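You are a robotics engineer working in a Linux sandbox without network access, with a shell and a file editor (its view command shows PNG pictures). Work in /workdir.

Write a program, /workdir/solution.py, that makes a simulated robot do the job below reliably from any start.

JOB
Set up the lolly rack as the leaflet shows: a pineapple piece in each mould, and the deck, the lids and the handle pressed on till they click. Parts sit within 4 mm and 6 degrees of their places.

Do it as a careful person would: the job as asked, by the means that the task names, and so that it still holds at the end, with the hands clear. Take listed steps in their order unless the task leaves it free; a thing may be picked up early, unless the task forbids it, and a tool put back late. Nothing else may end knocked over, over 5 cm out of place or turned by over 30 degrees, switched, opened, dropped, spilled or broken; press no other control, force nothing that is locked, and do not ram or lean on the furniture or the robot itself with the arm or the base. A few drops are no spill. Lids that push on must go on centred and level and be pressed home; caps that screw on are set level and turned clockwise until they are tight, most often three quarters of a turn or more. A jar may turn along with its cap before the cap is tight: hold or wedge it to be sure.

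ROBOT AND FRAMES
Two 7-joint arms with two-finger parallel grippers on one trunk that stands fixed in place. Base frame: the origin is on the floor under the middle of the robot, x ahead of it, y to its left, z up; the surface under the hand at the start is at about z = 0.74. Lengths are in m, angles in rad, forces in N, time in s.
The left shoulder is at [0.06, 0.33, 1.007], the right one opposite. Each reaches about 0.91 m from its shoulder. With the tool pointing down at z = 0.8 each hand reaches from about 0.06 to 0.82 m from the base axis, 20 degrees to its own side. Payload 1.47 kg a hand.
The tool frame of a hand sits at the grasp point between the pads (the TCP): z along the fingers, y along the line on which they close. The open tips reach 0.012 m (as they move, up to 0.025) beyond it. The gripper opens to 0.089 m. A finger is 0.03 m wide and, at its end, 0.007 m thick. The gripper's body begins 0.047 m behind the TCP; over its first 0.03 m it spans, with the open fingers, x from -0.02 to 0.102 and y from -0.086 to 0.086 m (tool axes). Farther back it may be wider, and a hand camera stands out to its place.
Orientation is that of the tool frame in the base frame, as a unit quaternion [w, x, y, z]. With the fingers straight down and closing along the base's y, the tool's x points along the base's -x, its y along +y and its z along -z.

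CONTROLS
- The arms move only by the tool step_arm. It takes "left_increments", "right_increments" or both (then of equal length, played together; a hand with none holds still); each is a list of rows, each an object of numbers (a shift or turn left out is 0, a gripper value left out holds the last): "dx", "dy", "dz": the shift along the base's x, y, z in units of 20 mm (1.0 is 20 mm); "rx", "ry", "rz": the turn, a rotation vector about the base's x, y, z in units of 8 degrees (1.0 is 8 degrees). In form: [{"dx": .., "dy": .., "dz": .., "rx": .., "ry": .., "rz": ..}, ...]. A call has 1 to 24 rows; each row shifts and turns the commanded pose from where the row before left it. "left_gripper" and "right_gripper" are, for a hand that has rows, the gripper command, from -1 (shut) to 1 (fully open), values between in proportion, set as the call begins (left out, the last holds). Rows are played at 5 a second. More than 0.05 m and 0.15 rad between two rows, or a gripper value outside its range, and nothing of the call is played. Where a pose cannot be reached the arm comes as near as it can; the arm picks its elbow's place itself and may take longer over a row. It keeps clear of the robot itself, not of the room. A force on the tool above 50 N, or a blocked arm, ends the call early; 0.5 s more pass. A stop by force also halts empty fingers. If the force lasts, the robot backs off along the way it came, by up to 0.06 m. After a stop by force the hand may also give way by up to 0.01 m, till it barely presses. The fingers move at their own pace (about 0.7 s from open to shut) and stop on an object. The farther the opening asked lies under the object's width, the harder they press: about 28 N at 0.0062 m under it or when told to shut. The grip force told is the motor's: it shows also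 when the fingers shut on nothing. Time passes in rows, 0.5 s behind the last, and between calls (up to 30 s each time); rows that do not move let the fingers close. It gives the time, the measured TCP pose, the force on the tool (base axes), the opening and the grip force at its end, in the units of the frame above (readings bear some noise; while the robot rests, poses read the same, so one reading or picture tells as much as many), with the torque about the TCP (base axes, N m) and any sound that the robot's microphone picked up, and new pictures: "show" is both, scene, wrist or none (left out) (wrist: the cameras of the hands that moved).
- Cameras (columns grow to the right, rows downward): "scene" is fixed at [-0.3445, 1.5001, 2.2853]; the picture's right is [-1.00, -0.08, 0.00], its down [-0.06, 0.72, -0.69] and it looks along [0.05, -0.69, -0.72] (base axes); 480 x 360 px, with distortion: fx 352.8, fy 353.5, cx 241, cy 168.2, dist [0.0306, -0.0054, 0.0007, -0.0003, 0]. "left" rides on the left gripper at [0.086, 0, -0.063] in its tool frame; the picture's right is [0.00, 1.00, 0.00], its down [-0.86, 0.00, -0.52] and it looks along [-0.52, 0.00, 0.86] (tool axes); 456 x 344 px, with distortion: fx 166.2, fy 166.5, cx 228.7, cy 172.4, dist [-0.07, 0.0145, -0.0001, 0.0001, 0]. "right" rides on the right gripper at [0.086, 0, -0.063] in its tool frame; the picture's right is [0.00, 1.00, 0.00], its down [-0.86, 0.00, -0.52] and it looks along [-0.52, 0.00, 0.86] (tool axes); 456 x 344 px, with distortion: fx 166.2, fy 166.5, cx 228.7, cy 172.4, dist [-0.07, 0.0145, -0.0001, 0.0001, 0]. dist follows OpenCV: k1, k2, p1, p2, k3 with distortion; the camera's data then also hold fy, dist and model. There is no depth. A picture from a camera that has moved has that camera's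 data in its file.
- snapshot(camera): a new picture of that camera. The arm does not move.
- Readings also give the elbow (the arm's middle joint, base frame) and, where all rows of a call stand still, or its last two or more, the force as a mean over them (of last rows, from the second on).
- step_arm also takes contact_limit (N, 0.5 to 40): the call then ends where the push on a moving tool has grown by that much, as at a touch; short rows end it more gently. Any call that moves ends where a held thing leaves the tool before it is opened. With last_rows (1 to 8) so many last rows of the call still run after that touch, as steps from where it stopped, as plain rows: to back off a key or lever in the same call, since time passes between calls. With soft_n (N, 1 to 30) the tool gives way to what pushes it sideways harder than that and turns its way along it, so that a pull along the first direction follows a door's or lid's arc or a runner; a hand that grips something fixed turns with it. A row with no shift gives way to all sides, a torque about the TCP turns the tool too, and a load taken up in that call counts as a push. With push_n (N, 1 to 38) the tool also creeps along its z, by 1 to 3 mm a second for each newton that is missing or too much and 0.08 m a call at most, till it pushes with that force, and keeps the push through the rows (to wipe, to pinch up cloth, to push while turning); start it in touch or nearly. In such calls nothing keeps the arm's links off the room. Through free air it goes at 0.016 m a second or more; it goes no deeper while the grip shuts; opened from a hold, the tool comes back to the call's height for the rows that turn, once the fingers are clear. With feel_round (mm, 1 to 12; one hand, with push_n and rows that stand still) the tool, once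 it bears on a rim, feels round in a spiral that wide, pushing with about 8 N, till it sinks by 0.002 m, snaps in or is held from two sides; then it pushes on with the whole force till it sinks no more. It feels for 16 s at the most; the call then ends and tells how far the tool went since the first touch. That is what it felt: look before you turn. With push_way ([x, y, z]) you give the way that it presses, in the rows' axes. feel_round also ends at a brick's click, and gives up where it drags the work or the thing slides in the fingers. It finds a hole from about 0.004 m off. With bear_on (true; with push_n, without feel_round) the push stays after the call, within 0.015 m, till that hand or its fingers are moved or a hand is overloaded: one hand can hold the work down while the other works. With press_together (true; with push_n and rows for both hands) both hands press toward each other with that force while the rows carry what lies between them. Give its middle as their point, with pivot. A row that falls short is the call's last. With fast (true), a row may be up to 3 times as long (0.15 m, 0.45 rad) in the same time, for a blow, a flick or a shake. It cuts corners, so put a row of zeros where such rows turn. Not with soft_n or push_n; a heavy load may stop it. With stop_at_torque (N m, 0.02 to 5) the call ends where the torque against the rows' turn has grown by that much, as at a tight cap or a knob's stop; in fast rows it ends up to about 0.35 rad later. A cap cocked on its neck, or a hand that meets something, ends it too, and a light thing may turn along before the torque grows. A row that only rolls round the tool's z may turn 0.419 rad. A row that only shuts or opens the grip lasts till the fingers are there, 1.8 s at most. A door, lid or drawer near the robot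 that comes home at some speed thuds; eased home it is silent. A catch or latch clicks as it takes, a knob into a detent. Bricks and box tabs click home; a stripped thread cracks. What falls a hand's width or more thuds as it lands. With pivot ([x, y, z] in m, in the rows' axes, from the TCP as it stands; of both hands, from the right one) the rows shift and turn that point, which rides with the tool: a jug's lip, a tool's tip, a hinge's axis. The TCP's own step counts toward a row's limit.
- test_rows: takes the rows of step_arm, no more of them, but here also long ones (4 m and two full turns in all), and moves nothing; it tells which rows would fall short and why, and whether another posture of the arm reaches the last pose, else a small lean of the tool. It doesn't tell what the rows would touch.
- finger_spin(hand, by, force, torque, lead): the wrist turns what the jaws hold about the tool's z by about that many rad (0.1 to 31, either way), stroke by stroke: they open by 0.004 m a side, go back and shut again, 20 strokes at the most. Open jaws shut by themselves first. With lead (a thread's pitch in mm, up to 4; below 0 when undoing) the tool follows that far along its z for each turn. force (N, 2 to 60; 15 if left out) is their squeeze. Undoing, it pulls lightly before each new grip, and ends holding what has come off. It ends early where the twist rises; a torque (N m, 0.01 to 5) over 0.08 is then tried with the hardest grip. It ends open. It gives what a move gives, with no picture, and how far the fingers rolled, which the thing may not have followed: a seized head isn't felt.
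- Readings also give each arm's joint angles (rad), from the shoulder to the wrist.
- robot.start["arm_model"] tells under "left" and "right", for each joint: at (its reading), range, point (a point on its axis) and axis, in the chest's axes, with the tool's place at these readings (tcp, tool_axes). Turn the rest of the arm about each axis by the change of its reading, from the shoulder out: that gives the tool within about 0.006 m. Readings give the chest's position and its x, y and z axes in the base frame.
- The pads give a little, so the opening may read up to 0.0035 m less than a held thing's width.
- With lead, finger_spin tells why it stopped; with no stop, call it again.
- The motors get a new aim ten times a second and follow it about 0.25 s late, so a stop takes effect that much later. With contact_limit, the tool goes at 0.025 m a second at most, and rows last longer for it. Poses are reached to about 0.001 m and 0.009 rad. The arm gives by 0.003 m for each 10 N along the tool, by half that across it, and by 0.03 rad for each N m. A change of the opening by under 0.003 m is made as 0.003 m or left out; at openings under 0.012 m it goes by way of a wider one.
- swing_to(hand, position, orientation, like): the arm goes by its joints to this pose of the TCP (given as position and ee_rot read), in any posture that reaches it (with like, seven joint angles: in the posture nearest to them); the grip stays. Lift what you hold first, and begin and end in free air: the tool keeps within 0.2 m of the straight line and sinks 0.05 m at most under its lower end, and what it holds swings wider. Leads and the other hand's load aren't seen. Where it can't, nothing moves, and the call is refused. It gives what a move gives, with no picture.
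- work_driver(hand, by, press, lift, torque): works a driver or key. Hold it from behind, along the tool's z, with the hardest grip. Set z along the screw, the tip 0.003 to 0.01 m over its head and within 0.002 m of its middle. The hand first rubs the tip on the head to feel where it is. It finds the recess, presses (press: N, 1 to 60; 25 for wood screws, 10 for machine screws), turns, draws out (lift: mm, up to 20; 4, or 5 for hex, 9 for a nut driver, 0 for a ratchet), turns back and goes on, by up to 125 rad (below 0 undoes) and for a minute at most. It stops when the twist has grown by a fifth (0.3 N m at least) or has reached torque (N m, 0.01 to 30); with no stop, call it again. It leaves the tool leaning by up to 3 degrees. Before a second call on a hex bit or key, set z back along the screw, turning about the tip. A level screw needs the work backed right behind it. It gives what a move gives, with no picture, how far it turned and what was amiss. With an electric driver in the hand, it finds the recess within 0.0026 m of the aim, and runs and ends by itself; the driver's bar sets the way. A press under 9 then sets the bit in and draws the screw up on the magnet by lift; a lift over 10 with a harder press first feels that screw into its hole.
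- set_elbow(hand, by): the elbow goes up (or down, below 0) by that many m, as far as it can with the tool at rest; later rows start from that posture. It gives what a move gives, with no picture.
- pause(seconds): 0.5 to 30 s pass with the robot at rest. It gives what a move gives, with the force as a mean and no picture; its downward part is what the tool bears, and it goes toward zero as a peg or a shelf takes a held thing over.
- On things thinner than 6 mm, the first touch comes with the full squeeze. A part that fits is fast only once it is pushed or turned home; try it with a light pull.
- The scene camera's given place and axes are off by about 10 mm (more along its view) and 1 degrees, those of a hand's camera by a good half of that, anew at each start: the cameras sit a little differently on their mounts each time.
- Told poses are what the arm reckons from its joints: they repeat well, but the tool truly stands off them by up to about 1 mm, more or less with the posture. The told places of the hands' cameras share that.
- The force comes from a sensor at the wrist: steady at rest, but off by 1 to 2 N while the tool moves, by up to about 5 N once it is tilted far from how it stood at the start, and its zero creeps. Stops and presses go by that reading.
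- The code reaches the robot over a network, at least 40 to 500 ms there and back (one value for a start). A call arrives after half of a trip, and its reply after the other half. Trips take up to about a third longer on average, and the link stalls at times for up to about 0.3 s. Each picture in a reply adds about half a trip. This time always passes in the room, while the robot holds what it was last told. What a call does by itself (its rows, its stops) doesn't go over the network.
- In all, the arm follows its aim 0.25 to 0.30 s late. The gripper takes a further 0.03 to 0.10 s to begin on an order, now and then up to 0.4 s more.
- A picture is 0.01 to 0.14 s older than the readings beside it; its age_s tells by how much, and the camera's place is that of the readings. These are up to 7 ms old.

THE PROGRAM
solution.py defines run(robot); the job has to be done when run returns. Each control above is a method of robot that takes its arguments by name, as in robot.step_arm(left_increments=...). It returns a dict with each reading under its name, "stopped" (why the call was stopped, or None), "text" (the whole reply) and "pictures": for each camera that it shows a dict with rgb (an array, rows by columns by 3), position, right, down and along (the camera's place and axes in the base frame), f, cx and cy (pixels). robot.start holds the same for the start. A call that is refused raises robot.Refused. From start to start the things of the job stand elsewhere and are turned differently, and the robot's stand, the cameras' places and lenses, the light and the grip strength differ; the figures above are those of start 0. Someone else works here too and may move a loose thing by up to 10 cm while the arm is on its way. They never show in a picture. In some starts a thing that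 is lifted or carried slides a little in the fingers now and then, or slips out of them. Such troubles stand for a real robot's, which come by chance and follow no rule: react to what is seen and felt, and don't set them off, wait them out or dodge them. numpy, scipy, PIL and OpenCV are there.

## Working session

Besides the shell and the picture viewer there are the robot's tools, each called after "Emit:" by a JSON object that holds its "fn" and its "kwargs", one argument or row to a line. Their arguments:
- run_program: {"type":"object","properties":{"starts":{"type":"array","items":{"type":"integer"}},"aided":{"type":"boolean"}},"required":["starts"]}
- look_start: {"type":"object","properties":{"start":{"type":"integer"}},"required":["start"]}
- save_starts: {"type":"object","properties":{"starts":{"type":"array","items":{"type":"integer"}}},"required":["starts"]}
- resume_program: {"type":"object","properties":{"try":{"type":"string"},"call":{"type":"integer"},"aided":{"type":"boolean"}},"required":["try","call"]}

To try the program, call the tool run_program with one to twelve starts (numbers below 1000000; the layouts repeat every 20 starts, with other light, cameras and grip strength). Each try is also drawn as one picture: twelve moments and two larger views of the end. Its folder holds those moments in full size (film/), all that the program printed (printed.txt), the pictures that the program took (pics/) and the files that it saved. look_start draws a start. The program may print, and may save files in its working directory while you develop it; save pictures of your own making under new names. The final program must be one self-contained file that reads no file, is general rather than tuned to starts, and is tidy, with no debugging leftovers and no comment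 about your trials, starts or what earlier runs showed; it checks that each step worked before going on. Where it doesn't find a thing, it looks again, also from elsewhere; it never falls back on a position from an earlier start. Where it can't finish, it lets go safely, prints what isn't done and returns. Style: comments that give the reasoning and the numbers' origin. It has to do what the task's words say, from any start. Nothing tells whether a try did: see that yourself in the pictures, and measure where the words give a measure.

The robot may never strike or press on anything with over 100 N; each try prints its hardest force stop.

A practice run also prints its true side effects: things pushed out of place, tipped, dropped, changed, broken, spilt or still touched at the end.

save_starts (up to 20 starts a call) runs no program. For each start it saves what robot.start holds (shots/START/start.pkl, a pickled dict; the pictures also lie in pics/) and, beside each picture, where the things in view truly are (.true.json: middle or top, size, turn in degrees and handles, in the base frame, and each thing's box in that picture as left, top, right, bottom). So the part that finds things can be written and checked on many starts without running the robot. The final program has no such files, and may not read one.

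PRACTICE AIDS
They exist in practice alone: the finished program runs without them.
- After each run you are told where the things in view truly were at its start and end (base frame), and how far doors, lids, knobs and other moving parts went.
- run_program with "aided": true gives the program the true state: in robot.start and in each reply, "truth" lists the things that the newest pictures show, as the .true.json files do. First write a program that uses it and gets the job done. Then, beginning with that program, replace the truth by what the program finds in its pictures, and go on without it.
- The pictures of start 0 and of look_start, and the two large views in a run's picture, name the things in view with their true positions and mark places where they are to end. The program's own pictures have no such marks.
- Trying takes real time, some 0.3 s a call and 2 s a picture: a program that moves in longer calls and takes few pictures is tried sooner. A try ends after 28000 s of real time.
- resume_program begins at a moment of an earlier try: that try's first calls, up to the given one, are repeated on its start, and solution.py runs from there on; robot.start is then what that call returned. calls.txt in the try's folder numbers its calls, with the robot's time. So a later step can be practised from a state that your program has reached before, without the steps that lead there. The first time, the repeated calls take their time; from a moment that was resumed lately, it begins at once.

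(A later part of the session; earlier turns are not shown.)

```bash
cd /workdir && cat src/c_vision.py
```

```text
# ------------------------------------------------------------------------------------------------
# Seeing
# ------------------------------------------------------------------------------------------------

# Mixes of red, green and blue that are about 0 on grey and high on the part, to locate edges by.
CONTRAST = {'yellow': (.5, .5, -1), 'green': (-.5, 1, -.5), 'blue': (-.5, -.5, 1), 'red': (1, -1.3, .3),
            'wood': (1, 0, -1), 'rim': (0, 0, 1)}


def sample(image, pixels, outside=0):
    """Interpolated values of an image at any array of pixel positions."""
    flat = np.ascontiguousarray(pixels.reshape(-1, 2), np.float32)
    rows = np.resize(flat, (len(flat) // 1024 + 1, 1024, 2))
    values = cv2.remap(image, rows, None, cv2.INTER_LINEAR, borderValue=outside)
    return values.ravel()[:len(flat)].reshape(pixels.shape[:-1])


def ramp(value, low, high):
    return np.clip((value - low) / (high - low), 0, 1)


class View:
    """One picture of a hand's camera, with what the robot and the known things hide in it."""
    ray_tables = {}

    def __init__(self, picture, hand, robot_boxes):
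        self.hand, self.tool, self.robot_boxes = hand, hand.pose, robot_boxes
        u, _, v = np.linalg.svd(np.c_[picture['right'], picture['down'], picture['along']])
        self.told = frame(picture['position'], u @ v)
        self.focal = np.array([picture['f'], picture.get('fy', picture['f'])])
        self.centre = np.array([picture['cx'], picture['cy']]) - 0.5      # told from the pixels' corners
        self.dist = np.array(picture.get('dist', np.zeros(5)), float)
        rgb = np.asarray(picture['rgb'], np.float32)
        self.height, self.width = rgb.shape[:2]
        # The table is grey and fills most of the view, so its pixels tell the colour cast.
        few = rgb[::4, ::4].reshape(-1, 3)
        grey = few[(np.ptp(few, axis=1) < 0.2 * few.max(1)) & (few.min(1) > 70) & (few.max(1) < 235)]
        cast = np.median(grey / grey.mean(1, keepdims=True), axis=0) if len(grey) > 200 else 1
        self.rgb = (rgb / cast).astype(np.float32)
        self.maps, self.depth = {}, None

    @property
    def pose(self):
        return self.told @ self.hand.mount_fix

    def project(self, points, pose=None):
        pose = self.pose if pose is None else pose
        q = (points - pose[:3, 3]) @ pose[:3, :3]
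        ahead = np.maximum(q[..., 2], 0.4 * np.hypot(q[..., 0], q[..., 1]) + 1e-6)
        x, y = q[..., 0] / ahead, q[..., 1] / ahead
        k1, k2, p1, p2, k3 = self.dist
        r2 = x * x + y * y
        radial = 1 + r2 * (k1 + r2 * (k2 + r2 * k3))
        return np.stack([x * radial + 2 * p1 * x * y + p2 * (r2 + 2 * x * x),
                         y * radial + 2 * p2 * x * y + p1 * (r2 + 2 * y * y)], -1) * self.focal + self.centre

    def rays(self):
        key = (self.width, *self.focal, *self.centre, *self.dist)
        if key not in self.ray_tables:
            pixels = np.dstack(np.meshgrid(np.arange(self.width), np.arange(self.height))).astype(float)
            flat = cv2.undistortPoints(((pixels - self.centre) / self.focal).reshape(-1, 1, 2), np.eye(3), self.dist)
            self.ray_tables[key] = unit(np.c_[flat[:, 0], np.ones(len(flat))]).astype(np.float32)
        return self.ray_tables[key]

    def hide(self, boxes=()):
        """Note for each pixel how far off the first box is, the robot's own included."""
        rays, depth = self.rays(), np.full(self.width * self.height, 9, np.float32)
        for pose, half in self.robot_boxes + list(boxes):
            local = inv(pose) @ self.pose
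            start, size = local[:3, 3], np.linalg.norm(half)
            if (np.abs(start) < half + 0.004).all():
                continue
            # Only rays that meet the ball around the box can meet the box.
            along = rays @ (-local[:3, :3].T @ start).astype(np.float32)
            some = np.flatnonzero(along > np.sqrt(start @ start - size ** 2) if start @ start > size ** 2 else along < 9)
            slope = 1 / (local[:3, :3] @ rays[some].T + 1e-9)
            a, b = (-half - start)[:, None] * slope, (half - start)[:, None] * slope
            enter, leave = np.minimum(a, b).max(0), np.maximum(a, b).min(0)
            depth[some] = np.minimum(depth[some], np.where((enter < leave) & (enter > 0), enter, 9))
        self.depth = cv2.erode(depth.reshape(self.height, self.width), np.ones((5, 5), np.uint8))
        self.depth[:2] = self.depth[-2:] = self.depth[:, :2] = self.depth[:, -2:] = 0
        return self

    def sees(self, points, pixels=None, slack=0.004):
        pixels = self.project(points) if pixels is None else pixels
        return np.linalg.norm(points - self.pose[:3, 3], axis=-1) < sample(self.depth, np.round(pixels)) + slack

    def colour(self, name):
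        """How surely each pixel has this colour, 0 to 1. Ratios make it independent of the light;
        the ramps lie midway between the parts' colours and those of table, trays and wood."""
        if name not in self.maps:
            r, g, b = cv2.split(cv2.GaussianBlur(self.rgb, (0, 0), 0.5))
            hue = (g - b) / np.maximum(r - b, 1)                # red 0.1, wood 0.55, yellow 0.8
            if name == 'green':
                share = ramp((g - np.maximum(r, b)) / (g + 25), 0.07, 0.19)
            elif name == 'blue':
                share = ramp((b - np.maximum(r, 0.8 * g)) / (b + 25), 0.13, 0.25)
            elif name == 'yellow':
                share = ramp((np.minimum(r, g) - b) / (r + 25), 0.2, 0.34) * ramp(hue, 0.58, 0.66) * ramp(r - 0.8 * g, 0, 10)
            elif name == 'red':
                share = ramp((r - g) / (r + 25), 0.22, 0.38) * ramp(-hue, -0.42, -0.3)
            elif name == 'wood':
                share = ramp((r - b) / (r + 25), 0.1, 0.22) * ramp(hue, 0.3, 0.4) * ramp(-hue, -0.74, -0.66)
            else:
                pale = np.minimum(np.minimum(r, g), b)
                around = cv2.morphologyEx(pale, cv2.MORPH_OPEN, cv2.getStructuringElement(cv2.MORPH_ELLIPSE, (9, 9)))
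                share = ramp((pale - around) / (pale + 25), 0.04, 0.14) * ramp(pale, 90, 130)
            self.maps[name] = share.astype(np.float32)
        return self.maps[name]

    def contrast(self, name):
        if (name, 'edge') not in self.maps:
            self.maps[name, 'edge'] = self.rgb @ np.array(CONTRAST[name], np.float32)
        return self.maps[name, 'edge']

    def silhouette(self, part, T, fine=1):
        """The part's mask, `fine` times finer than the picture, and the pixel of its corner."""
        solids = [self.project(apply(T, solid)) for solid in part.solids]
        faces = [[self.project(apply(T, ring)) for ring in face] for face in part.faces]
        every = np.vstack(solids + [face[0] for face in faces])
        size = np.array([self.width, self.height])
        corner = np.clip(np.floor(every.min(0)) - 4, 0, size - 1).astype(int)
        span = np.clip(np.ceil(every.max(0)) + 5, 1, size).astype(int) - corner
        mask = np.zeros(np.maximum(span[::-1], 1) * fine, np.uint8)

        def sixteenths(pixels):
            return np.round((pixels - corner + 0.5) * fine * 16 - 8).astype(np.int32)
        for solid in solids:
            cv2.fillConvexPoly(mask, cv2.convexHull(sixteenths(solid)), 1, shift=4)
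        for face in faces:
            cv2.fillPoly(mask, [sixteenths(ring) for ring in face], 1, shift=4)
        return mask, corner

    def outline(self, part, T):
        """Those edge points of the part that show as its outline: indices, pixels, outward normals."""
        points = apply(T, part.points)
        pixels = self.project(points)
        along = unit(self.project(points + 1e-4 * part.tangents @ T[:3, :3].T) - pixels)
        normals = along[:, ::-1] * (1, -1)
        shown = self.sees(points, pixels)
        if part.solids and shown.any():
            mask, corner = self.silhouette(part, T, 4)

            def inside(step):
                return sample(mask, np.round((pixels + step * normals - corner + 0.5) * 4 - 0.5)).astype(int)
            outward = inside(-0.4) - inside(0.4)
            normals = normals * outward[:, None]
            shown &= (outward != 0) & (inside(2) == 0) & (inside(-1.2) == 1)
        return np.flatnonzero(shown), pixels[shown], normals[shown]

    def edges(self, part, T, reach):
        """Look across the expected outline for the real one. Gives the points' indices, the
        pixels found, the normals, and how many points should have shown."""
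        index, pixels, normals = self.outline(part, T)
        # Close by, a pixel is finer than the shapes are known, so all is measured in larger steps.
        zoom = np.maximum(1, 0.19 / np.linalg.norm(apply(T, part.points[index]) - self.pose[:3, 3], axis=1))[:, None]
        normals = normals * zoom
        steps = np.arange(-reach - 3, reach + 3.01, 0.5)
        across = pixels[:, None] + steps[:, None] * normals[:, None]
        profile, share = sample(self.contrast(part.colour), across), sample(self.colour(part.colour), across)
        if part.colour == 'rim':
            strength = profile[:, 5:-5] - (profile[:, :-10] + profile[:, 10:]) / 2
            likely = (share[:, 5:-5] > 0.4) | (zoom > 1.2)
        else:
            strength = profile[:, 3:-7] - profile[:, 7:-3]
            likely = (np.maximum(share[:, 1:-9], share[:, 3:-7]) > 0.5) & (share[:, 10:] < 0.5)
        steps = steps[5:-5]
        before, peak, after = strength[:, :-2], strength[:, 1:-1], strength[:, 2:]
        score = peak * np.exp(-0.5 * (steps[1:-1] / reach) ** 2)
        score *= likely[:, 1:-1] & (peak >= before) & (peak >= after) & (peak > 6)
        rows, best = np.arange(len(index)), score.argmax(1)
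        a, b, c = before[rows, best], peak[rows, best], after[rows, best]
        offset = steps[1:-1][best] + 0.25 * (a - c) / np.minimum(a - 2 * b + c, -1e-3)
        found = score[rows, best] > 0
        return index[found], (pixels + offset[:, None] * normals)[found], (normals / zoom ** 2)[found], len(index)


def small_move(x):
    return frame(x[:3], turn(x[3:6]))


def spread(x, y, z, rx, ry, rz):
    """How far a pose may be off along (mm) and about (degrees) its own axes."""
    return np.array([x * MM, y * MM, z * MM, rx * DEG, ry * DEG, rz * DEG])


ANY = spread(20, 20, 20, 20, 20, 20)
RESTING = spread(20, 20, 1, 0.3, 0.3, 15)
MOUNT = spread(7, 7, 10, 0.7, 0.7, 0.7)       # as the robot's data sheet gives it


class Fit:
    """A part's pose, how many points of its outline should show there, and how many were found."""

    def __init__(self, pose, expected, count):
        self.pose, self.expected, self.count, self.support = pose, expected, count, count / max(expected, 1)

    def good(self, support=0.6, count=20):
        return self.support >= support and self.count >= count


def fit_together(views, items, reaches=(6, 4, 3, 2, 2), calibrate=None):
    """Move each (part, pose, spread) till its outline lies on the edges in the views. With
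    `calibrate`, the true mount of that hand's camera is found along with the poses."""
    sigma = np.concatenate([item[2] for item in items] + [MOUNT] * bool(calibrate))
    x = np.zeros(len(sigma))
    if calibrate:
        x[-6:] = np.r_[calibrate.mount_fix[:3, 3], turn_of(calibrate.mount_fix[:3, :3])]

    def pose(k):
        return items[k][1] @ small_move(x[6 * k:6 * k + 6])

    def misses(k, view, index, pixels, normals):
        points = apply(pose(k), items[k][0].points[index])
        return ((view.project(points) - pixels) * normals).sum(1)

    for reach in reaches:
        found = [(k, view, view.edges(items[k][0], pose(k), reach)) for k in range(len(items)) for view in views]
        tolerated = max(0.35, reach / 4)
        for _ in range(3):
            normal, pull = np.diag(1 / sigma ** 2), -x / sigma ** 2
            for k, view, (index, pixels, normals, _) in found:
                if not len(index):
                    continue
                miss, points = misses(k, view, index, pixels, normals), items[k][0].points[index]
                world = apply(pose(k), points)
                # Change of each miss with a shift of its point along the base's axes.
                slope = np.stack([((view.project(world + 1e-5 * axis) - pixels) * normals).sum(1) - miss
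                                  for axis in (X, Y, Z)], 1) / 1e-5
                jacobian = np.zeros((len(miss), len(x)))
                own = slope @ pose(k)[:3, :3]
                jacobian[:, 6 * k:6 * k + 6] = np.c_[slope @ items[k][1][:3, :3], np.cross(points, own)]
                if calibrate:
                    seen = slope @ view.pose[:3, :3]
                    jacobian[:, -6:] = -np.c_[seen, np.cross(apply(inv(view.pose), world), seen)]
                # Neighbouring edge points err alike, so each counts as if it were 1 px unsure.
                weight = 1 / (1 + (miss / tolerated) ** 2)
                normal += jacobian.T @ (jacobian * weight[:, None])
                pull -= jacobian.T @ (miss * weight)
            x += np.linalg.solve(normal, pull)
            if calibrate:
                calibrate.mount_fix = small_move(x[-6:])
    hits, expected = np.zeros((2, len(items)))
    for k, view, (index, pixels, normals, shown) in found:
        hits[k] += (np.abs(misses(k, view, index, pixels, normals)) < 1).sum()
        expected[k] += shown
    return [Fit(pose(k), expected[k], hits[k]) for k in range(len(items))]


def fit(views, part, T, unsure=RESTING, reaches=(6, 4, 3, 2, 2)):
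    return fit_together(views, [(part, T, unsure)], reaches)[0]


WORKSPACE = ((0.15, 1.05), (-0.65, 0.9))


def search(views, part, z, area=WORKSPACE, cell=0.003, yaws=np.arange(-180, 0, 6), least=0.45, most=1, spacing=0.03):
    """Level poses of a part at height z, best first: its marks are slid over maps of the table
    that hold, for each colour and height, how well the views agree on that colour there."""
    margin = int(max(np.linalg.norm(np.vstack(m[2:]), axis=1).max() for m in part.marks) * MM / cell) + 2
    xs, ys = (np.arange(low - margin * cell, high + margin * cell, cell) for low, high in area)
    layers = []
    for colour, height, on, off in part.marks:
        points = lattice(xs, ys, [z + height * MM])
        total, count = np.zeros((2, len(points)), np.float32)
        for view in views:
            pixels = view.project(points)
            seen = view.sees(points, pixels)
            total += seen * sample(view.colour(colour), pixels)
            count += seen
        layer = (total / np.maximum(count, 1)).reshape(len(xs), len(ys))
        if colour == 'rim':
            layer = cv2.dilate(layer, np.ones((3, 3), np.uint8))
        layers.append(cv2.GaussianBlur(layer, (0, 0), 0.7))
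    shape = len(xs) - 2 * margin, len(ys) - 2 * margin
    best, best_yaw = np.full(shape, -1, np.float32), np.zeros(shape)
    counts = [sum(len(mark[k]) for mark in part.marks) for k in (2, 3)]
    for yaw in yaws * DEG:
        score = np.zeros(shape, np.float32)
        for layer, (_, _, on, off) in zip(layers, part.marks):
            for points, weight in ((on, 1 / counts[0]), (off, -1 / counts[1])):
                for i, j in np.round(points @ turn(Z * yaw)[:2, :2].T * MM / cell).astype(int) + margin:
                    score += np.float32(weight) * layer[i:i + shape[0], j:j + shape[1]]
        best_yaw[score > best] = yaw
        best = np.maximum(best, score)
    poses = []
    while len(poses) < most and best.max() > least:
        i, j = np.unravel_index(best.argmax(), shape)
        poses.append(level(xs[i + margin], ys[j + margin], z, best_yaw[i, j]))
        cv2.circle(best, (int(j), int(i)), int(spacing / cell), -1, -1)
    return poses


def around(T, radius):
    return tuple((T[k, 3] - radius, T[k, 3] + radius) for k in (0, 1))


def hull(views, colour, low, high, cell, grow=0):
    """Which cells of a block of space have the colour in every view that sees them, two at least."""
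    spans = [np.arange(a, b, cell) for a, b in zip(low, high)]
    points = lattice(*spans)
    alive, count = np.arange(len(points)), np.zeros(len(points), int)
    for view in views:
        pixels = view.project(points[alive])
        share = cv2.dilate(view.colour(colour), np.ones((2 * grow + 1,) * 2, np.uint8))
        seen = view.sees(points[alive], pixels, slack=0)
        count[alive] += seen
        alive = alive[~seen | (sample(share, pixels) > 0.3)]
    filled = np.zeros(len(points), bool)
    filled[alive] = count[alive] >= max(2, len(views) // 3)
    return filled.reshape([len(span) for span in spans])


def clumps(views, colour, area, known=(), least=12, top=0.1):
    """The middles of the lumps of a colour that the known boxes do not account for, largest first."""
    low, cell = np.array([area[0][0], area[1][0], TABLE + 0.004]), 0.005
    filled = hull(views, colour, low, (area[0][1], area[1][1], TABLE + top), cell, grow=1)
    cells = np.argwhere(filled)
    filled[tuple(cells[distance(low + cells * cell, known) < 0.012].T)] = False
    labels, count = ndimage.label(ndimage.binary_dilation(filled))
    groups = sorted((np.argwhere(filled & (labels == k + 1)) for k in range(count)), key=len, reverse=True)
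    return [low + cell * group.mean(0) for group in groups if len(group) >= least]


def locate(views, part, point, solid=(), taken=(), tries=6):
    """The pose of a part that lies anyhow near a point. Random poses are bred till the part's edges
    lie within the space that has its colour; the best few are then fitted to the pictures."""
    size = np.linalg.norm(part.points, axis=1).max()
    cell, low = size / 26, point - 1.5 * size
    filled = hull(views, part.colour, low, point + 1.5 * size, cell)
    cells = low + cell * np.argwhere(filled)
    free = (distance(cells, list(solid) + [TABLE_BOX]) > -0.001) & (distance(cells, taken) > 0.001)
    filled[filled] = free
    seeds = cells[free & (np.linalg.norm(cells - point, axis=1) < 0.6 * size)]
    if len(seeds) < 10:
        return Fit(frame(point), 0, 0)
    outside = np.minimum(ndimage.distance_transform_edt(~filled), 5)
    chance = np.random.default_rng(len(seeds))
    body = chance.permutation(part.points)
    picks = [0]
    for _ in range(47):             # 48 edge points, each as far as can be from those before
        picks.append(np.linalg.norm(body[:, None] - body[picks], axis=-1).min(1).argmax())
    middle = body.mean(0)

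    def misfit(places, axes):
        index = ((body[picks] - middle) @ axes.swapaxes(1, 2) + places[:, None] - low) / cell
        return ndimage.map_coordinates(outside, index.transpose(2, 0, 1), order=1, cval=5).mean(1)

    poses, broods = [], [(1500, 10), (375, 15), (94, 25)]
    for place, axes, _ in zip(*breed(misfit, chance.choice(seeds, 6000), random_axes(chance, 6000), size / 16, 0.25, broods)):
        T = frame(place, axes) @ frame(-middle)
        gaps = np.array([apart(twin_nearest(T, other), other) for other in poses]).reshape(-1, 2)
        if len(poses) < tries and (gaps / (0.008, 25 * DEG)).max(1).min(initial=2) > 1:
            poses.append(T)
    fits = [fit(views, part, T, ANY, (5, 3, 2)) for T in poses]
    return fit(views, part, max(fits, key=lambda f: f.support * f.count).pose, ANY, (3, 2, 2))


def mould_match(views, places, axes):
    """How well moulds in these poses agree with the views: up to 1.5 for the share of the rim that
    shows as a bright line, and up to 1 for that of the sides that are paler than what is beside them."""
    ring, along = places[:, None] + MOULD.points[::2] @ axes.swapaxes(1, 2), MOULD.tangents[::2] @ axes.swapaxes(1, 2)
    depths = np.linspace(-0.012, -0.078, 6)
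    spine, sums = places[:, None] + depths[:, None] * axes[:, None, :, 2], np.zeros((4, len(places)))
    for view in views:
        def light(points):
            return np.log(sample(view.contrast('rim'), view.project(points)) + 25)
        eye, seen, on = view.pose[:3, 3], view.sees(ring), light(ring)
        aside = 0.018 * np.linalg.norm(ring - eye, axis=-1, keepdims=True) * unit(np.cross(along, ring - eye))     # 3 px
        ridge = np.maximum(on - np.maximum(light(ring + aside), light(ring - aside)), 0)
        sums[:2] += (seen * np.tanh(ridge / 0.1) * ramp(on, np.log(120), np.log(150))).mean(1), seen.mean(1)
        # Half the body's width as it is seen: the rounded section tapers by 3 degrees a side.
        across = unit(np.cross(axes[:, :, 2], places - eye))
        facing = np.abs((across[:, None] @ axes)[:, 0, :2])
        half = (facing @ (0.019, 0.008) + 0.007)[:, None] + np.tan(3 * DEG) * depths
        for side in (across, -across):
            inner, outer = (spine + (half + step)[..., None] * side[:, None] for step in (-0.0018, 0.0018))
            seen = view.sees(outer)
            sums[2:] += (seen * np.tanh((light(inner) - light(outer)) / 0.08)).mean(1) / 2, seen.mean(1) / 2
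    return (1.5, 1) @ (sums[::2] / (np.maximum(sums[1::2], 2) + 0.3))


def locate_moulds(views, point, radius, solid, most):
    """(Match, pose), the best first, for moulds that lie anyhow near a point. Being clear, they fill
    no space with a colour; poses are bred from the spots that most views show on a bright line."""
    seeds = lattice(*(np.arange(-radius, radius, 0.003) + point[k] for k in (0, 1)), TABLE + np.arange(0.018, 0.12, 0.003))
    bright, count = np.zeros((2, len(seeds)))
    for view in views:
        pixels = view.project(seeds)
        seen = view.sees(seeds, pixels, slack=0)
        bright += seen * sample(cv2.dilate(view.colour('rim'), np.ones((2, 2), np.uint8)), pixels)
        count += seen
    bright /= np.maximum(count, 3)
    seeds = seeds[np.argsort(-bright)[:(bright > 0.55).sum()]]
    seeds = seeds[distance(seeds, solid) > 0.004]
    wall = np.vstack([raised(rounded(52 + 0.1 * z, 30 + 0.1 * z, 7, along=(2, 1), arc=1), z) for z in (0, -42, -84)])
    chance, found, n = np.random.default_rng(len(seeds)), [], 20000
    while len(found) < most and len(seeds):
        near = np.linalg.norm(seeds - seeds[0], axis=1) < 0.035
        some, seeds = seeds[near], seeds[~near]
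        if len(some) < 6:
            continue
        boxes = [b for b in solid + [TABLE_BOX] if distance(some[:1], [b])[0] < 0.14]

        def fault(places, axes):
            """A mould neither sinks into things nor floats over them by more than the tray's 18 mm."""
            gap = distance(places[:, None] + wall @ axes.swapaxes(1, 2), boxes).min(1)
            return 40 * np.maximum(-0.002 - gap, 0) + 20 * np.maximum(gap - 0.021, 0)

        # It rests on a broad or a narrow side or on its foot, or leans a little from there.
        rests = np.c_[chance.choice((0, 90), n), chance.choice((87, 87, 0), n), chance.uniform(0, 360, n)]
        leans = turn(chance.normal(size=(n, 3)) * chance.choice((0.1, 0.4), (n, 1)))
        axes = leans @ Rotation.from_euler('zxz', rests, degrees=True).as_matrix()
        places = chance.choice(some, n) - (axes @ chance.choice(MOULD.points, n)[..., None])[..., 0]
        keep = np.flatnonzero(fault(places, axes) < 0.2)[:4000]
        if len(keep) >= 200:
            places, axes, cost = breed(lambda *pose: fault(*pose) - mould_match(views, *pose), places[keep], axes[keep], 0.003, 0.25,
                                       [(1000, 8), (250, 12), (60, 12), (15, 12), (4, 12), (1, 12)])
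            found.append((-cost[0], frame(places[0], axes[0])))
    return sorted(found, key=lambda pair: -pair[0])
```

```bash
cd /workdir && cat src/a_geom.py src/b_parts.py
```

```text
from itertools import product

import numpy as np
import cv2
from scipy import ndimage
from scipy.spatial.transform import Rotation

MM = 0.001
X, Y, Z = np.eye(3)
DEG = np.pi / 180


def turn(vector):
    return Rotation.from_rotvec(vector).as_matrix()


def turn_of(matrix):
    return Rotation.from_matrix(matrix).as_rotvec()


def unit(v):
    return v / (np.linalg.norm(v, axis=-1, keepdims=True) + 1e-12)


def frame(place=(0, 0, 0), axes=None):
    T = np.eye(4)
    T[:3, 3] = place
    if axes is not None:
        T[:3, :3] = axes
    return T


def level(x, y, z, yaw):
    return frame((x, y, z), turn(Z * yaw))


def inv(T):
    return frame(-T[:3, :3].T @ T[:3, 3], T[:3, :3].T)


def apply(T, points):
    return np.asarray(points) @ T[:3, :3].T + T[:3, 3]


def shifted(T, by):
    return frame(T[:3, 3] + by, T[:3, :3])


def yaw_of(T):
    return np.arctan2(T[1, 0], T[0, 0])


def tilt_of(T):
    return np.arccos(np.clip(T[2, 2], -1, 1))


def apart(A, B):
    """Distance and angle between two poses."""
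    return np.linalg.norm(A[:3, 3] - B[:3, 3]), np.linalg.norm(turn_of(A[:3, :3] @ B[:3, :3].T))


HALF_TURN = frame(axes=np.diag([-1.0, -1.0, 1.0]))


def twin_nearest(T, to):
    """Every part looks the same after half a turn about its z; pick the twin nearest to a pose."""
    return T if T[:3, 0] @ to[:3, 0] + T[:3, 1] @ to[:3, 1] >= 0 else T @ HALF_TURN


def rounded(length, width, radius=0.0, at=(0, 0), along=(6, 4), arc=3):
    """Outline of a rounded rectangle, anticlockwise."""
    corners = []
    for k, (sx, sy) in enumerate([(1, 1), (-1, 1), (-1, -1), (1, -1)]):
        a = (k + np.linspace(0, 1, arc + 1 if radius else 1)) * np.pi / 2
        middle = np.array([sx * (length / 2 - radius), sy * (width / 2 - radius)])
        corners.append(middle + radius * np.c_[np.cos(a), np.sin(a)])
    ring = []
    for k in range(4):
        ring += [corners[k], np.linspace(corners[k][-1], corners[(k + 1) % 4][0], along[k % 2] + 1)[1:-1]]
    return np.vstack(ring) + at


def circle(radius, at=(0, 0), n=10):
    a = np.arange(n) * 2 * np.pi / n
    return radius * np.c_[np.cos(a), np.sin(a)] + at


def divided(corners, n):
    corners = np.asarray(corners, float)
    return np.vstack([np.linspace(a, b, n, endpoint=False) for a, b in zip(corners, np.roll(corners, -1, 0))])


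def raised(ring, height, plane='xy'):
    """A flat outline in mm as points in m, in one of a part's planes."""
    order = {'xy': [0, 1, 2], 'xz': [0, 2, 1], 'yz': [2, 0, 1]}[plane]
    return np.c_[ring, np.full(len(ring), height)][:, order] * MM


class Shape:
    """A part as convex solids and flat plates, with points and tangents along its edges."""

    def __init__(self):
        self.solids, self.faces = [], []
        self.points, self.tangents = np.zeros((0, 3)), np.zeros((0, 3))

    def edges(self, starts, ends):
        self.points = np.vstack([self.points, (starts + ends) / 2])
        self.tangents = np.vstack([self.tangents, unit(ends - starts)])

    def ring(self, ring):
        self.edges(ring, np.roll(ring, -1, 0))

    def solid(self, bottom, top, steps=0):
        self.solids.append(np.vstack([bottom, top]))
        self.ring(bottom)
        self.ring(top)
        for k in range(steps):
            self.edges(bottom + (top - bottom) * k / steps, bottom + (top - bottom) * (k + 1) / steps)
        return self

    def plate(self, rings, low, high, plane='xy', slices=3):
        for height in np.linspace(low, high, slices):
            self.faces.append([raised(ring, height, plane) for ring in rings])
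        for ring in self.faces[-1] + self.faces[-slices]:
            self.ring(ring)
        return self


def box(x, y, z, T=np.eye(4)):
    """A box from its spans in mm in the frame T, as (pose of its middle, half sizes)."""
    spans = np.sort(np.array([x, y, z], float), axis=1) * MM
    return T @ frame(spans.mean(1)), (spans[:, 1] - spans[:, 0]) / 2


def placed(T, boxes):
    return [(T @ pose, half) for pose, half in boxes]


def distance(points, boxes):
    """How far each point is from the nearest box; below 0 inside one."""
    nearest = np.full(points.shape[:-1], 1.0)
    for pose, half in boxes:
        q = np.abs((points - pose[:3, 3]) @ pose[:3, :3]) - half
        outside = np.maximum(q, 0)
        inside = np.minimum(np.maximum(np.maximum(q[..., 0], q[..., 1]), q[..., 2]), 0)
        nearest = np.minimum(nearest, np.sqrt(np.einsum('...i,...i', outside, outside)) + inside)
    return nearest


def clearance(poses, boxes, obstacles, enough=0.03):
    """For each pose of a body made of boxes, the gap to the nearest obstacle, up to `enough` and
    below 0 where they overlap. Two boxes are apart if one of 15 axes separates them."""
    middles = np.reshape(poses, (-1, 1, 4, 4)) @ np.array([pose for pose, _ in boxes])
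    halves = np.array([half for _, half in boxes])
    least = np.full(len(middles), enough)
    for pose, half in obstacles:
        offset = (middles[..., :3, 3] - pose[:3, 3]) @ pose[:3, :3]
        rough = np.linalg.norm(np.maximum(np.abs(offset) - half, 0), axis=-1) - np.linalg.norm(halves, axis=1)
        n, k = np.nonzero(rough < least[:, None])
        if len(n):
            own = middles[n, k, :3, :3].swapaxes(1, 2) @ pose[:3, :3]
            axes = np.hstack([np.broadcast_to(np.eye(3), own.shape), own] + [np.cross(own, e) for e in (X, Y, Z)])
            length = np.linalg.norm(axes, axis=-1)
            gap = (np.abs(axes @ offset[n, k, :, None]) - np.abs(axes @ own.swapaxes(1, 2)) @ halves[k, :, None])
            gap = (gap[..., 0] - np.abs(axes) @ half - 1e-6) / (length + 1e-9)
            np.minimum.at(least, n, gap.max(1))
    return least


def lowest(poses, boxes):
    """For each pose of a body made of boxes, the height of its lowest corner."""
    return np.min([(poses @ pose)[:, 2, 3] - np.abs((poses @ pose)[:, 2, :3]) @ half for pose, half in boxes], 0)


def breed(cost_of, places, axes, shift, swing, broods):
    """Better poses by random steps that shrink as they go. `broods` tells how many of the best go
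    on, and for how many rounds. Gives places, axes and costs, the best first."""
    chance, cost, size = np.random.default_rng(len(places)), cost_of(places, axes), 1.0
    for count, rounds in broods:
        keep = np.resize(np.argsort(cost)[:count], max(count, 60))
        places, axes, cost = places[keep], axes[keep], cost[keep]
        for _ in range(rounds):
            step, size = chance.normal(size=(len(cost), 6)) * size, 0.95 * size
            new_places, new_axes = places + shift * step[:, :3], turn(swing * step[:, 3:]) @ axes
            new_cost = cost_of(new_places, new_axes)
            better = new_cost < cost
            places[better], axes[better], cost[better] = new_places[better], new_axes[better], new_cost[better]
    order = np.argsort(cost)
    return places[order], axes[order], cost[order]


def random_axes(chance, count):
    return Rotation.from_quat(chance.normal(size=(count, 4))).as_matrix()


def lattice(x, y, z):
    return np.stack(np.meshgrid(x, y, z, indexing='ij'), -1).reshape(-1, 3)


# ------------------------------------------------------------------------------------------------
# The parts. Sizes are in mm, measured on calibrated close-ups of the set. In each part's frame x
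# is its long way and z is up when it is in its place.
# ------------------------------------------------------------------------------------------------

TABLE = 0.74
TABLE_BOX = box((0, 2000), (-1500, 1500), (-100, 0), frame(Z * TABLE))
CELLS = [(68 * i, 36 * j) for j in (1, -1) for i in (-1, 0, 1)]
DECK_SEAT = 56 * MM             # top of the base's end walls
PEG_TOP = 64 * MM
MOULD_HEIGHT = 85 * MM
RIM_SEAT = 91 * MM              # a mould's rim over the table when it stands in the rack
HOLDER_TOP = 54 * MM
HANDLE_SEAT = 59 * MM           # the legs stand on the deck's plate, in sockets 12 mm deep


class Part(Shape):
    """A shape with its colour, boxes that enclose it, and marks to search for it by: layers of
    (colour, height, points that have this colour, points that have not)."""

    def __init__(self, name, colour):
        super().__init__()
        self.name, self.colour, self.boxes, self.marks, self.grips = name, colour, [], [], []
        self.last_seen = None

    @property
    def middle(self):
        return np.mean([pose[:3, 3] for pose, _ in self.boxes], 0)


def grid_mm(xs, ys):
    return np.array([(x, y) for x in xs for y in ys], float)


def make_deck():
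    deck = Part('deck', 'yellow')
    holes = [rounded(51.4, 30, 8, cell, along=(4, 2), arc=2) for cell in CELLS]
    deck.plate([rounded(240, 130, 10, along=(20, 10))] + holes, 0, 3, slices=2)
    for ring, top in [(rounded(136, 8), 21)] + [(rounded(19, 21, 3, (x, 0), (1, 1)), 15) for x in (-109, 109)]:
        deck.solids.append(np.vstack([raised(ring, 3), raised(ring, top)]))
    deck.boxes = [box((-120, 120), (-65, 65), (0, 3)), box((-68, 68), (-4, 4), (3, 21))]
    deck.boxes += [box((99 * side, 119 * side), (-11, 11), (3, 15)) for side in (-1, 1)]
    deck.marks = [('yellow', 3, grid_mm((-108, -34, 34, 108), (-58, -36, 0, 36, 58)),
                   np.vstack([CELLS, grid_mm((-90, 0, 90), (-77, 77)), grid_mm((-132, 132), (-40, 40))]))]
    return deck


def make_base():
    base = Part('base', 'blue')
    floor = rounded(240, 130, 10, along=(24, 12))
    base.solid(raised(floor, 0), raised(floor, 10))
    for side in (-1, 1):
        for y0, y1, low in [(-57.5, -35, 10), (35, 57.5, 10), (-57.5, 57.5, 39)]:
            ring = rounded(11.4, y1 - y0, at=(112 * side, (y0 + y1) / 2), along=(1, 3 if low == 10 else 12))
            base.solid(raised(ring, low), raised(ring, 54), steps=5 if low == 10 else 1)
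        for y in (-46, 46):
            base.solids.append(np.vstack([raised(circle(2.5, (112 * side, y)), 54),
                                          raised(circle(1.5, (112 * side, y)), 64)]))
        base.boxes.append(box((106 * side, 118 * side), (-58, 58), (0, 60)))
    base.boxes.append(box((-120, 120), (-65, 65), (0, 10)))
    base.marks = [('blue', 10, grid_mm((-100, -50, 0, 50, 100), (-55, 0, 55)), grid_mm((-60, 0, 60), (-80, 80))),
                  ('blue', 54, grid_mm((-112, 112), (-50, -25, 0, 25, 50)), grid_mm((-135, 135), (-30, 30)))]
    return base


def make_mould():
    """Only the white rim of a clear mould shows well; the frame is in the rim's middle."""
    mould = Part('mould', 'rim')
    mould.ring(raised(rounded(52, 30, 7, along=(10, 5), arc=3), -1.5))
    # Its walls taper by 3 degrees a side.
    mould.wall = np.vstack([raised(rounded(53 + 0.1 * z, 31 + 0.1 * z, 7, along=(4, 2), arc=2), z) for z in np.linspace(0, -84, 13)])
    mould.boxes = [box((-27 - 0.05 * z, 27 + 0.05 * z), (-16 - 0.05 * z, 16 + 0.05 * z), (z - 28.3, z)) for z in (0, -28.3, -56.6)]
    mould.marks = [('rim', 0, rounded(52, 30, 7, along=(5, 2), arc=1),
                    np.vstack([rounded(40, 18, along=(3, 1)), rounded(64, 42, along=(3, 2))]))]
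    return mould


def make_piece():
    piece = Part('pineapple piece', 'yellow')
    ring = rounded(24, 12, along=(6, 4))
    piece.solid(raised(ring, 0), raised(ring, 16), steps=3)
    piece.boxes = [box((-12, 12), (-7, 7), (0, 16))]
    piece.marks = [('yellow', 14, grid_mm((-9, -3, 3, 9), (-3, 3)), rounded(46, 36, 14, along=(2, 1), arc=2))]
    return piece


def make_lid():
    """The frame is in the plate's underside, where the lid rests on a mould's rim."""
    lid = Part('lid', 'green')
    plate = rounded(58, 36, 9, along=(10, 5), arc=4)
    lid.solid(raised(plate, 0), raised(plate, 3))
    lid.solid(raised(rounded(45, 24, 5), -6), raised(rounded(49, 27, 6), 0))
    a = np.linspace(np.pi, 2 * np.pi, 7)
    side = np.linspace(-6, -46, 11)[:-1]
    stick = np.vstack([np.c_[np.full(10, -6), side], np.c_[6 * np.cos(a), 6 * np.sin(a) - 46],
                       np.c_[np.full(10, 6), side[::-1]]])
    lid.solid(raised(stick, -1.2, 'xz'), raised(stick, 1.2, 'xz'))
    half = [(8, 3), (9.5, 13), (14, 24), (7.5, 22), (9, 32), (3.5, 27)]
    lid.plate([divided(half + [(0, 37)] + [(-x, z) for x, z in half[::-1]], 2)], -5, 5, 'xz', slices=6)
    lid.boxes = [box((-29, 29), (-10, 10), (0, 3)), box((-22, 22), (-18, 18), (0, 3)),
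                 box((-26.5, 26.5), (-15.5, 15.5), (0, 3)), box((-23, 23), (-12.5, 12.5), (-6, 0)),
                 box((-6, 6), (-1.3, 1.3), (-52, -6)), box((-9.5, 9.5), (-5, 5), (3, 35)),
                 box((-13, 13), (-5, 5), (16, 25))]
    return lid


def make_handle():
    """The frame is midway between the tips of the legs."""
    handle = Part('handle', 'red')
    a = np.linspace(0, np.pi / 2, 5)
    for side in (-1, 1):
        rails = []
        for out in (-3.6, 3.6):
            path = np.vstack([np.c_[np.full(9, 109 + out), np.linspace(0, 76, 10)[:-1]],
                              np.c_[90 + (19 + out) * np.cos(a), 76 + (19 + out) * np.sin(a)],
                              np.c_[np.linspace(90, 39, 7)[1:], np.full(6, 95 + out)]]) * (side, 1)
            rails += [raised(path, y, 'xz') for y in (-4.9, 4.9)]
        for rail in rails:
            handle.edges(rail[:-1], rail[1:])
        handle.solids += [np.vstack([rail[k:k + 2] for rail in rails]) for k in range(len(rails[0]) - 1)]
        handle.boxes += [box((105 * side, 113 * side), (-5, 5), (0, 86)),
                         box((96 * side, 109 * side), (-5, 5), (82, 97))]
    sleeve = rounded(78, 15, along=(10, 2))
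    handle.solid(raised(sleeve, 88), raised(sleeve, 101), steps=2)
    handle.boxes += [box((-98, 98), (-5, 5), (91, 99)), box((-39, 39), (-7.5, 7.5), (88, 101))]
    handle.marks = [('red', 96, grid_mm(range(-100, 101, 20), (0,)), grid_mm((-70, 0, 70), (-25, 25)))]
    return handle


def make_holder():
    """The two slotted bars in which lids stand and the two blocks in which the handle stands."""
    holder = Part('holder', 'wood')
    for side in (-1, 1):
        bar = rounded(234, 28, at=(0, 45 * side), along=(20, 3))
        block = rounded(25, 25, at=(110 * side, 125), along=(3, 3))
        holder.solid(raised(bar, 4), raised(bar, 54), steps=4).solid(raised(block, 4), raised(block, 27), steps=2)
        holder.boxes += [box((-117, 117), (31 * side, 59 * side), (0, 54)),
                         box((97 * side, 123 * side), (112, 138), (0, 27))]
    holder.boxes.append(box((-135, 135), (-92, 152), (-10, 4)))
    along = (-110, -41, 0, 41, 110)
    holder.marks = [('wood', 54, grid_mm(along, (-53, -37, 37, 53)),
                     np.vstack([grid_mm(along, (-85, 0, 85)), grid_mm((-135, 135), (-45, 45))])),
                    ('wood', 27, grid_mm((-118, -102, 102, 118), (125,)), grid_mm((-60, 60), (125,)))]
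    return holder


def make_leaflet():
    """An A3 sheet that leans back by 30 degrees on a prop; it is known by its coloured drawings."""
    leaflet = Part('leaflet', None)
    lean = frame((0, 0, 0.0045), turn(-X * 30 * DEG))
    leaflet.boxes = [box((-212, 212), (0, 5), (0, 303), lean), box((-212, 212), (75, 170), (0, 125))]
    drawings = [('blue', 185, (-175, -150, -125), (-200, -102)), ('blue', 165, (-70, -51, -30), (0, 102)),
                ('yellow', 211, (-70, -51, -30), (-102, 0)), ('green', 86, (-165, -154, 35, 60), (-102, 0)),
                ('green', 79, (127, 152, 176), (95, 205)), ('green', 51, (127, 152, 176), (95, 205)),
                ('yellow', 90, (115, 140, 165, 190), (95,)), ('yellow', 42, (115, 140, 165, 190), (0,)),
                ('blue', 55, (12, 80, 90), (-5, 102))]
    for colour, up, on, off in drawings:
        _, back, height = apply(lean, Z * up * MM) / MM
        leaflet.marks.append((colour, height, grid_mm(on, (back,)), grid_mm(off, (back,))))
    return leaflet


DECK, BASE, MOULD, PIECE = make_deck(), make_base(), make_mould(), make_piece()
LID, HANDLE, HOLDER, LEAFLET = make_lid(), make_handle(), make_holder(), make_leaflet()

OPEN = 0.0888


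def tip_reach(gap):
    """The fingers swing on 55 mm links, so their tips lie 12 mm (open) to 25 mm past the TCP."""
    return np.sqrt(0.055 ** 2 - (gap / 2 - 0.009) ** 2) - 0.030


def gripper_boxes(gap):
    """The gripper in its tool frame: fingers and links first, then palm, body and camera."""
    pad, tip = gap / 2 / MM, tip_reach(gap) / MM
    boxes = []
    for s in (-1, 1):
        boxes += [box((-16, 16), (s * pad, s * (pad + 7)), (tip - 9, tip)),
                  box((-16, 16), (s * pad, s * (pad + 13)), (tip - 40, tip - 9)),
                  box((-15, 15), (s * (pad + 2), s * (pad + 24)), (tip - 54, tip - 35)),
                  box((-15, 15), (s * (pad + 4), s * (pad + 36)), (tip - 72, tip - 48)),
                  box((-15, 15), (s * 20, s * max(60, pad + 41)), (-100, tip - 68))]
    return boxes + [box((-20, 27), (-54, 54), (-80, -47)), box((-38, 38), (-52, 52), (-290, -72)),
                    box((68, 102), (-24, 24), (-100, -47))]
```

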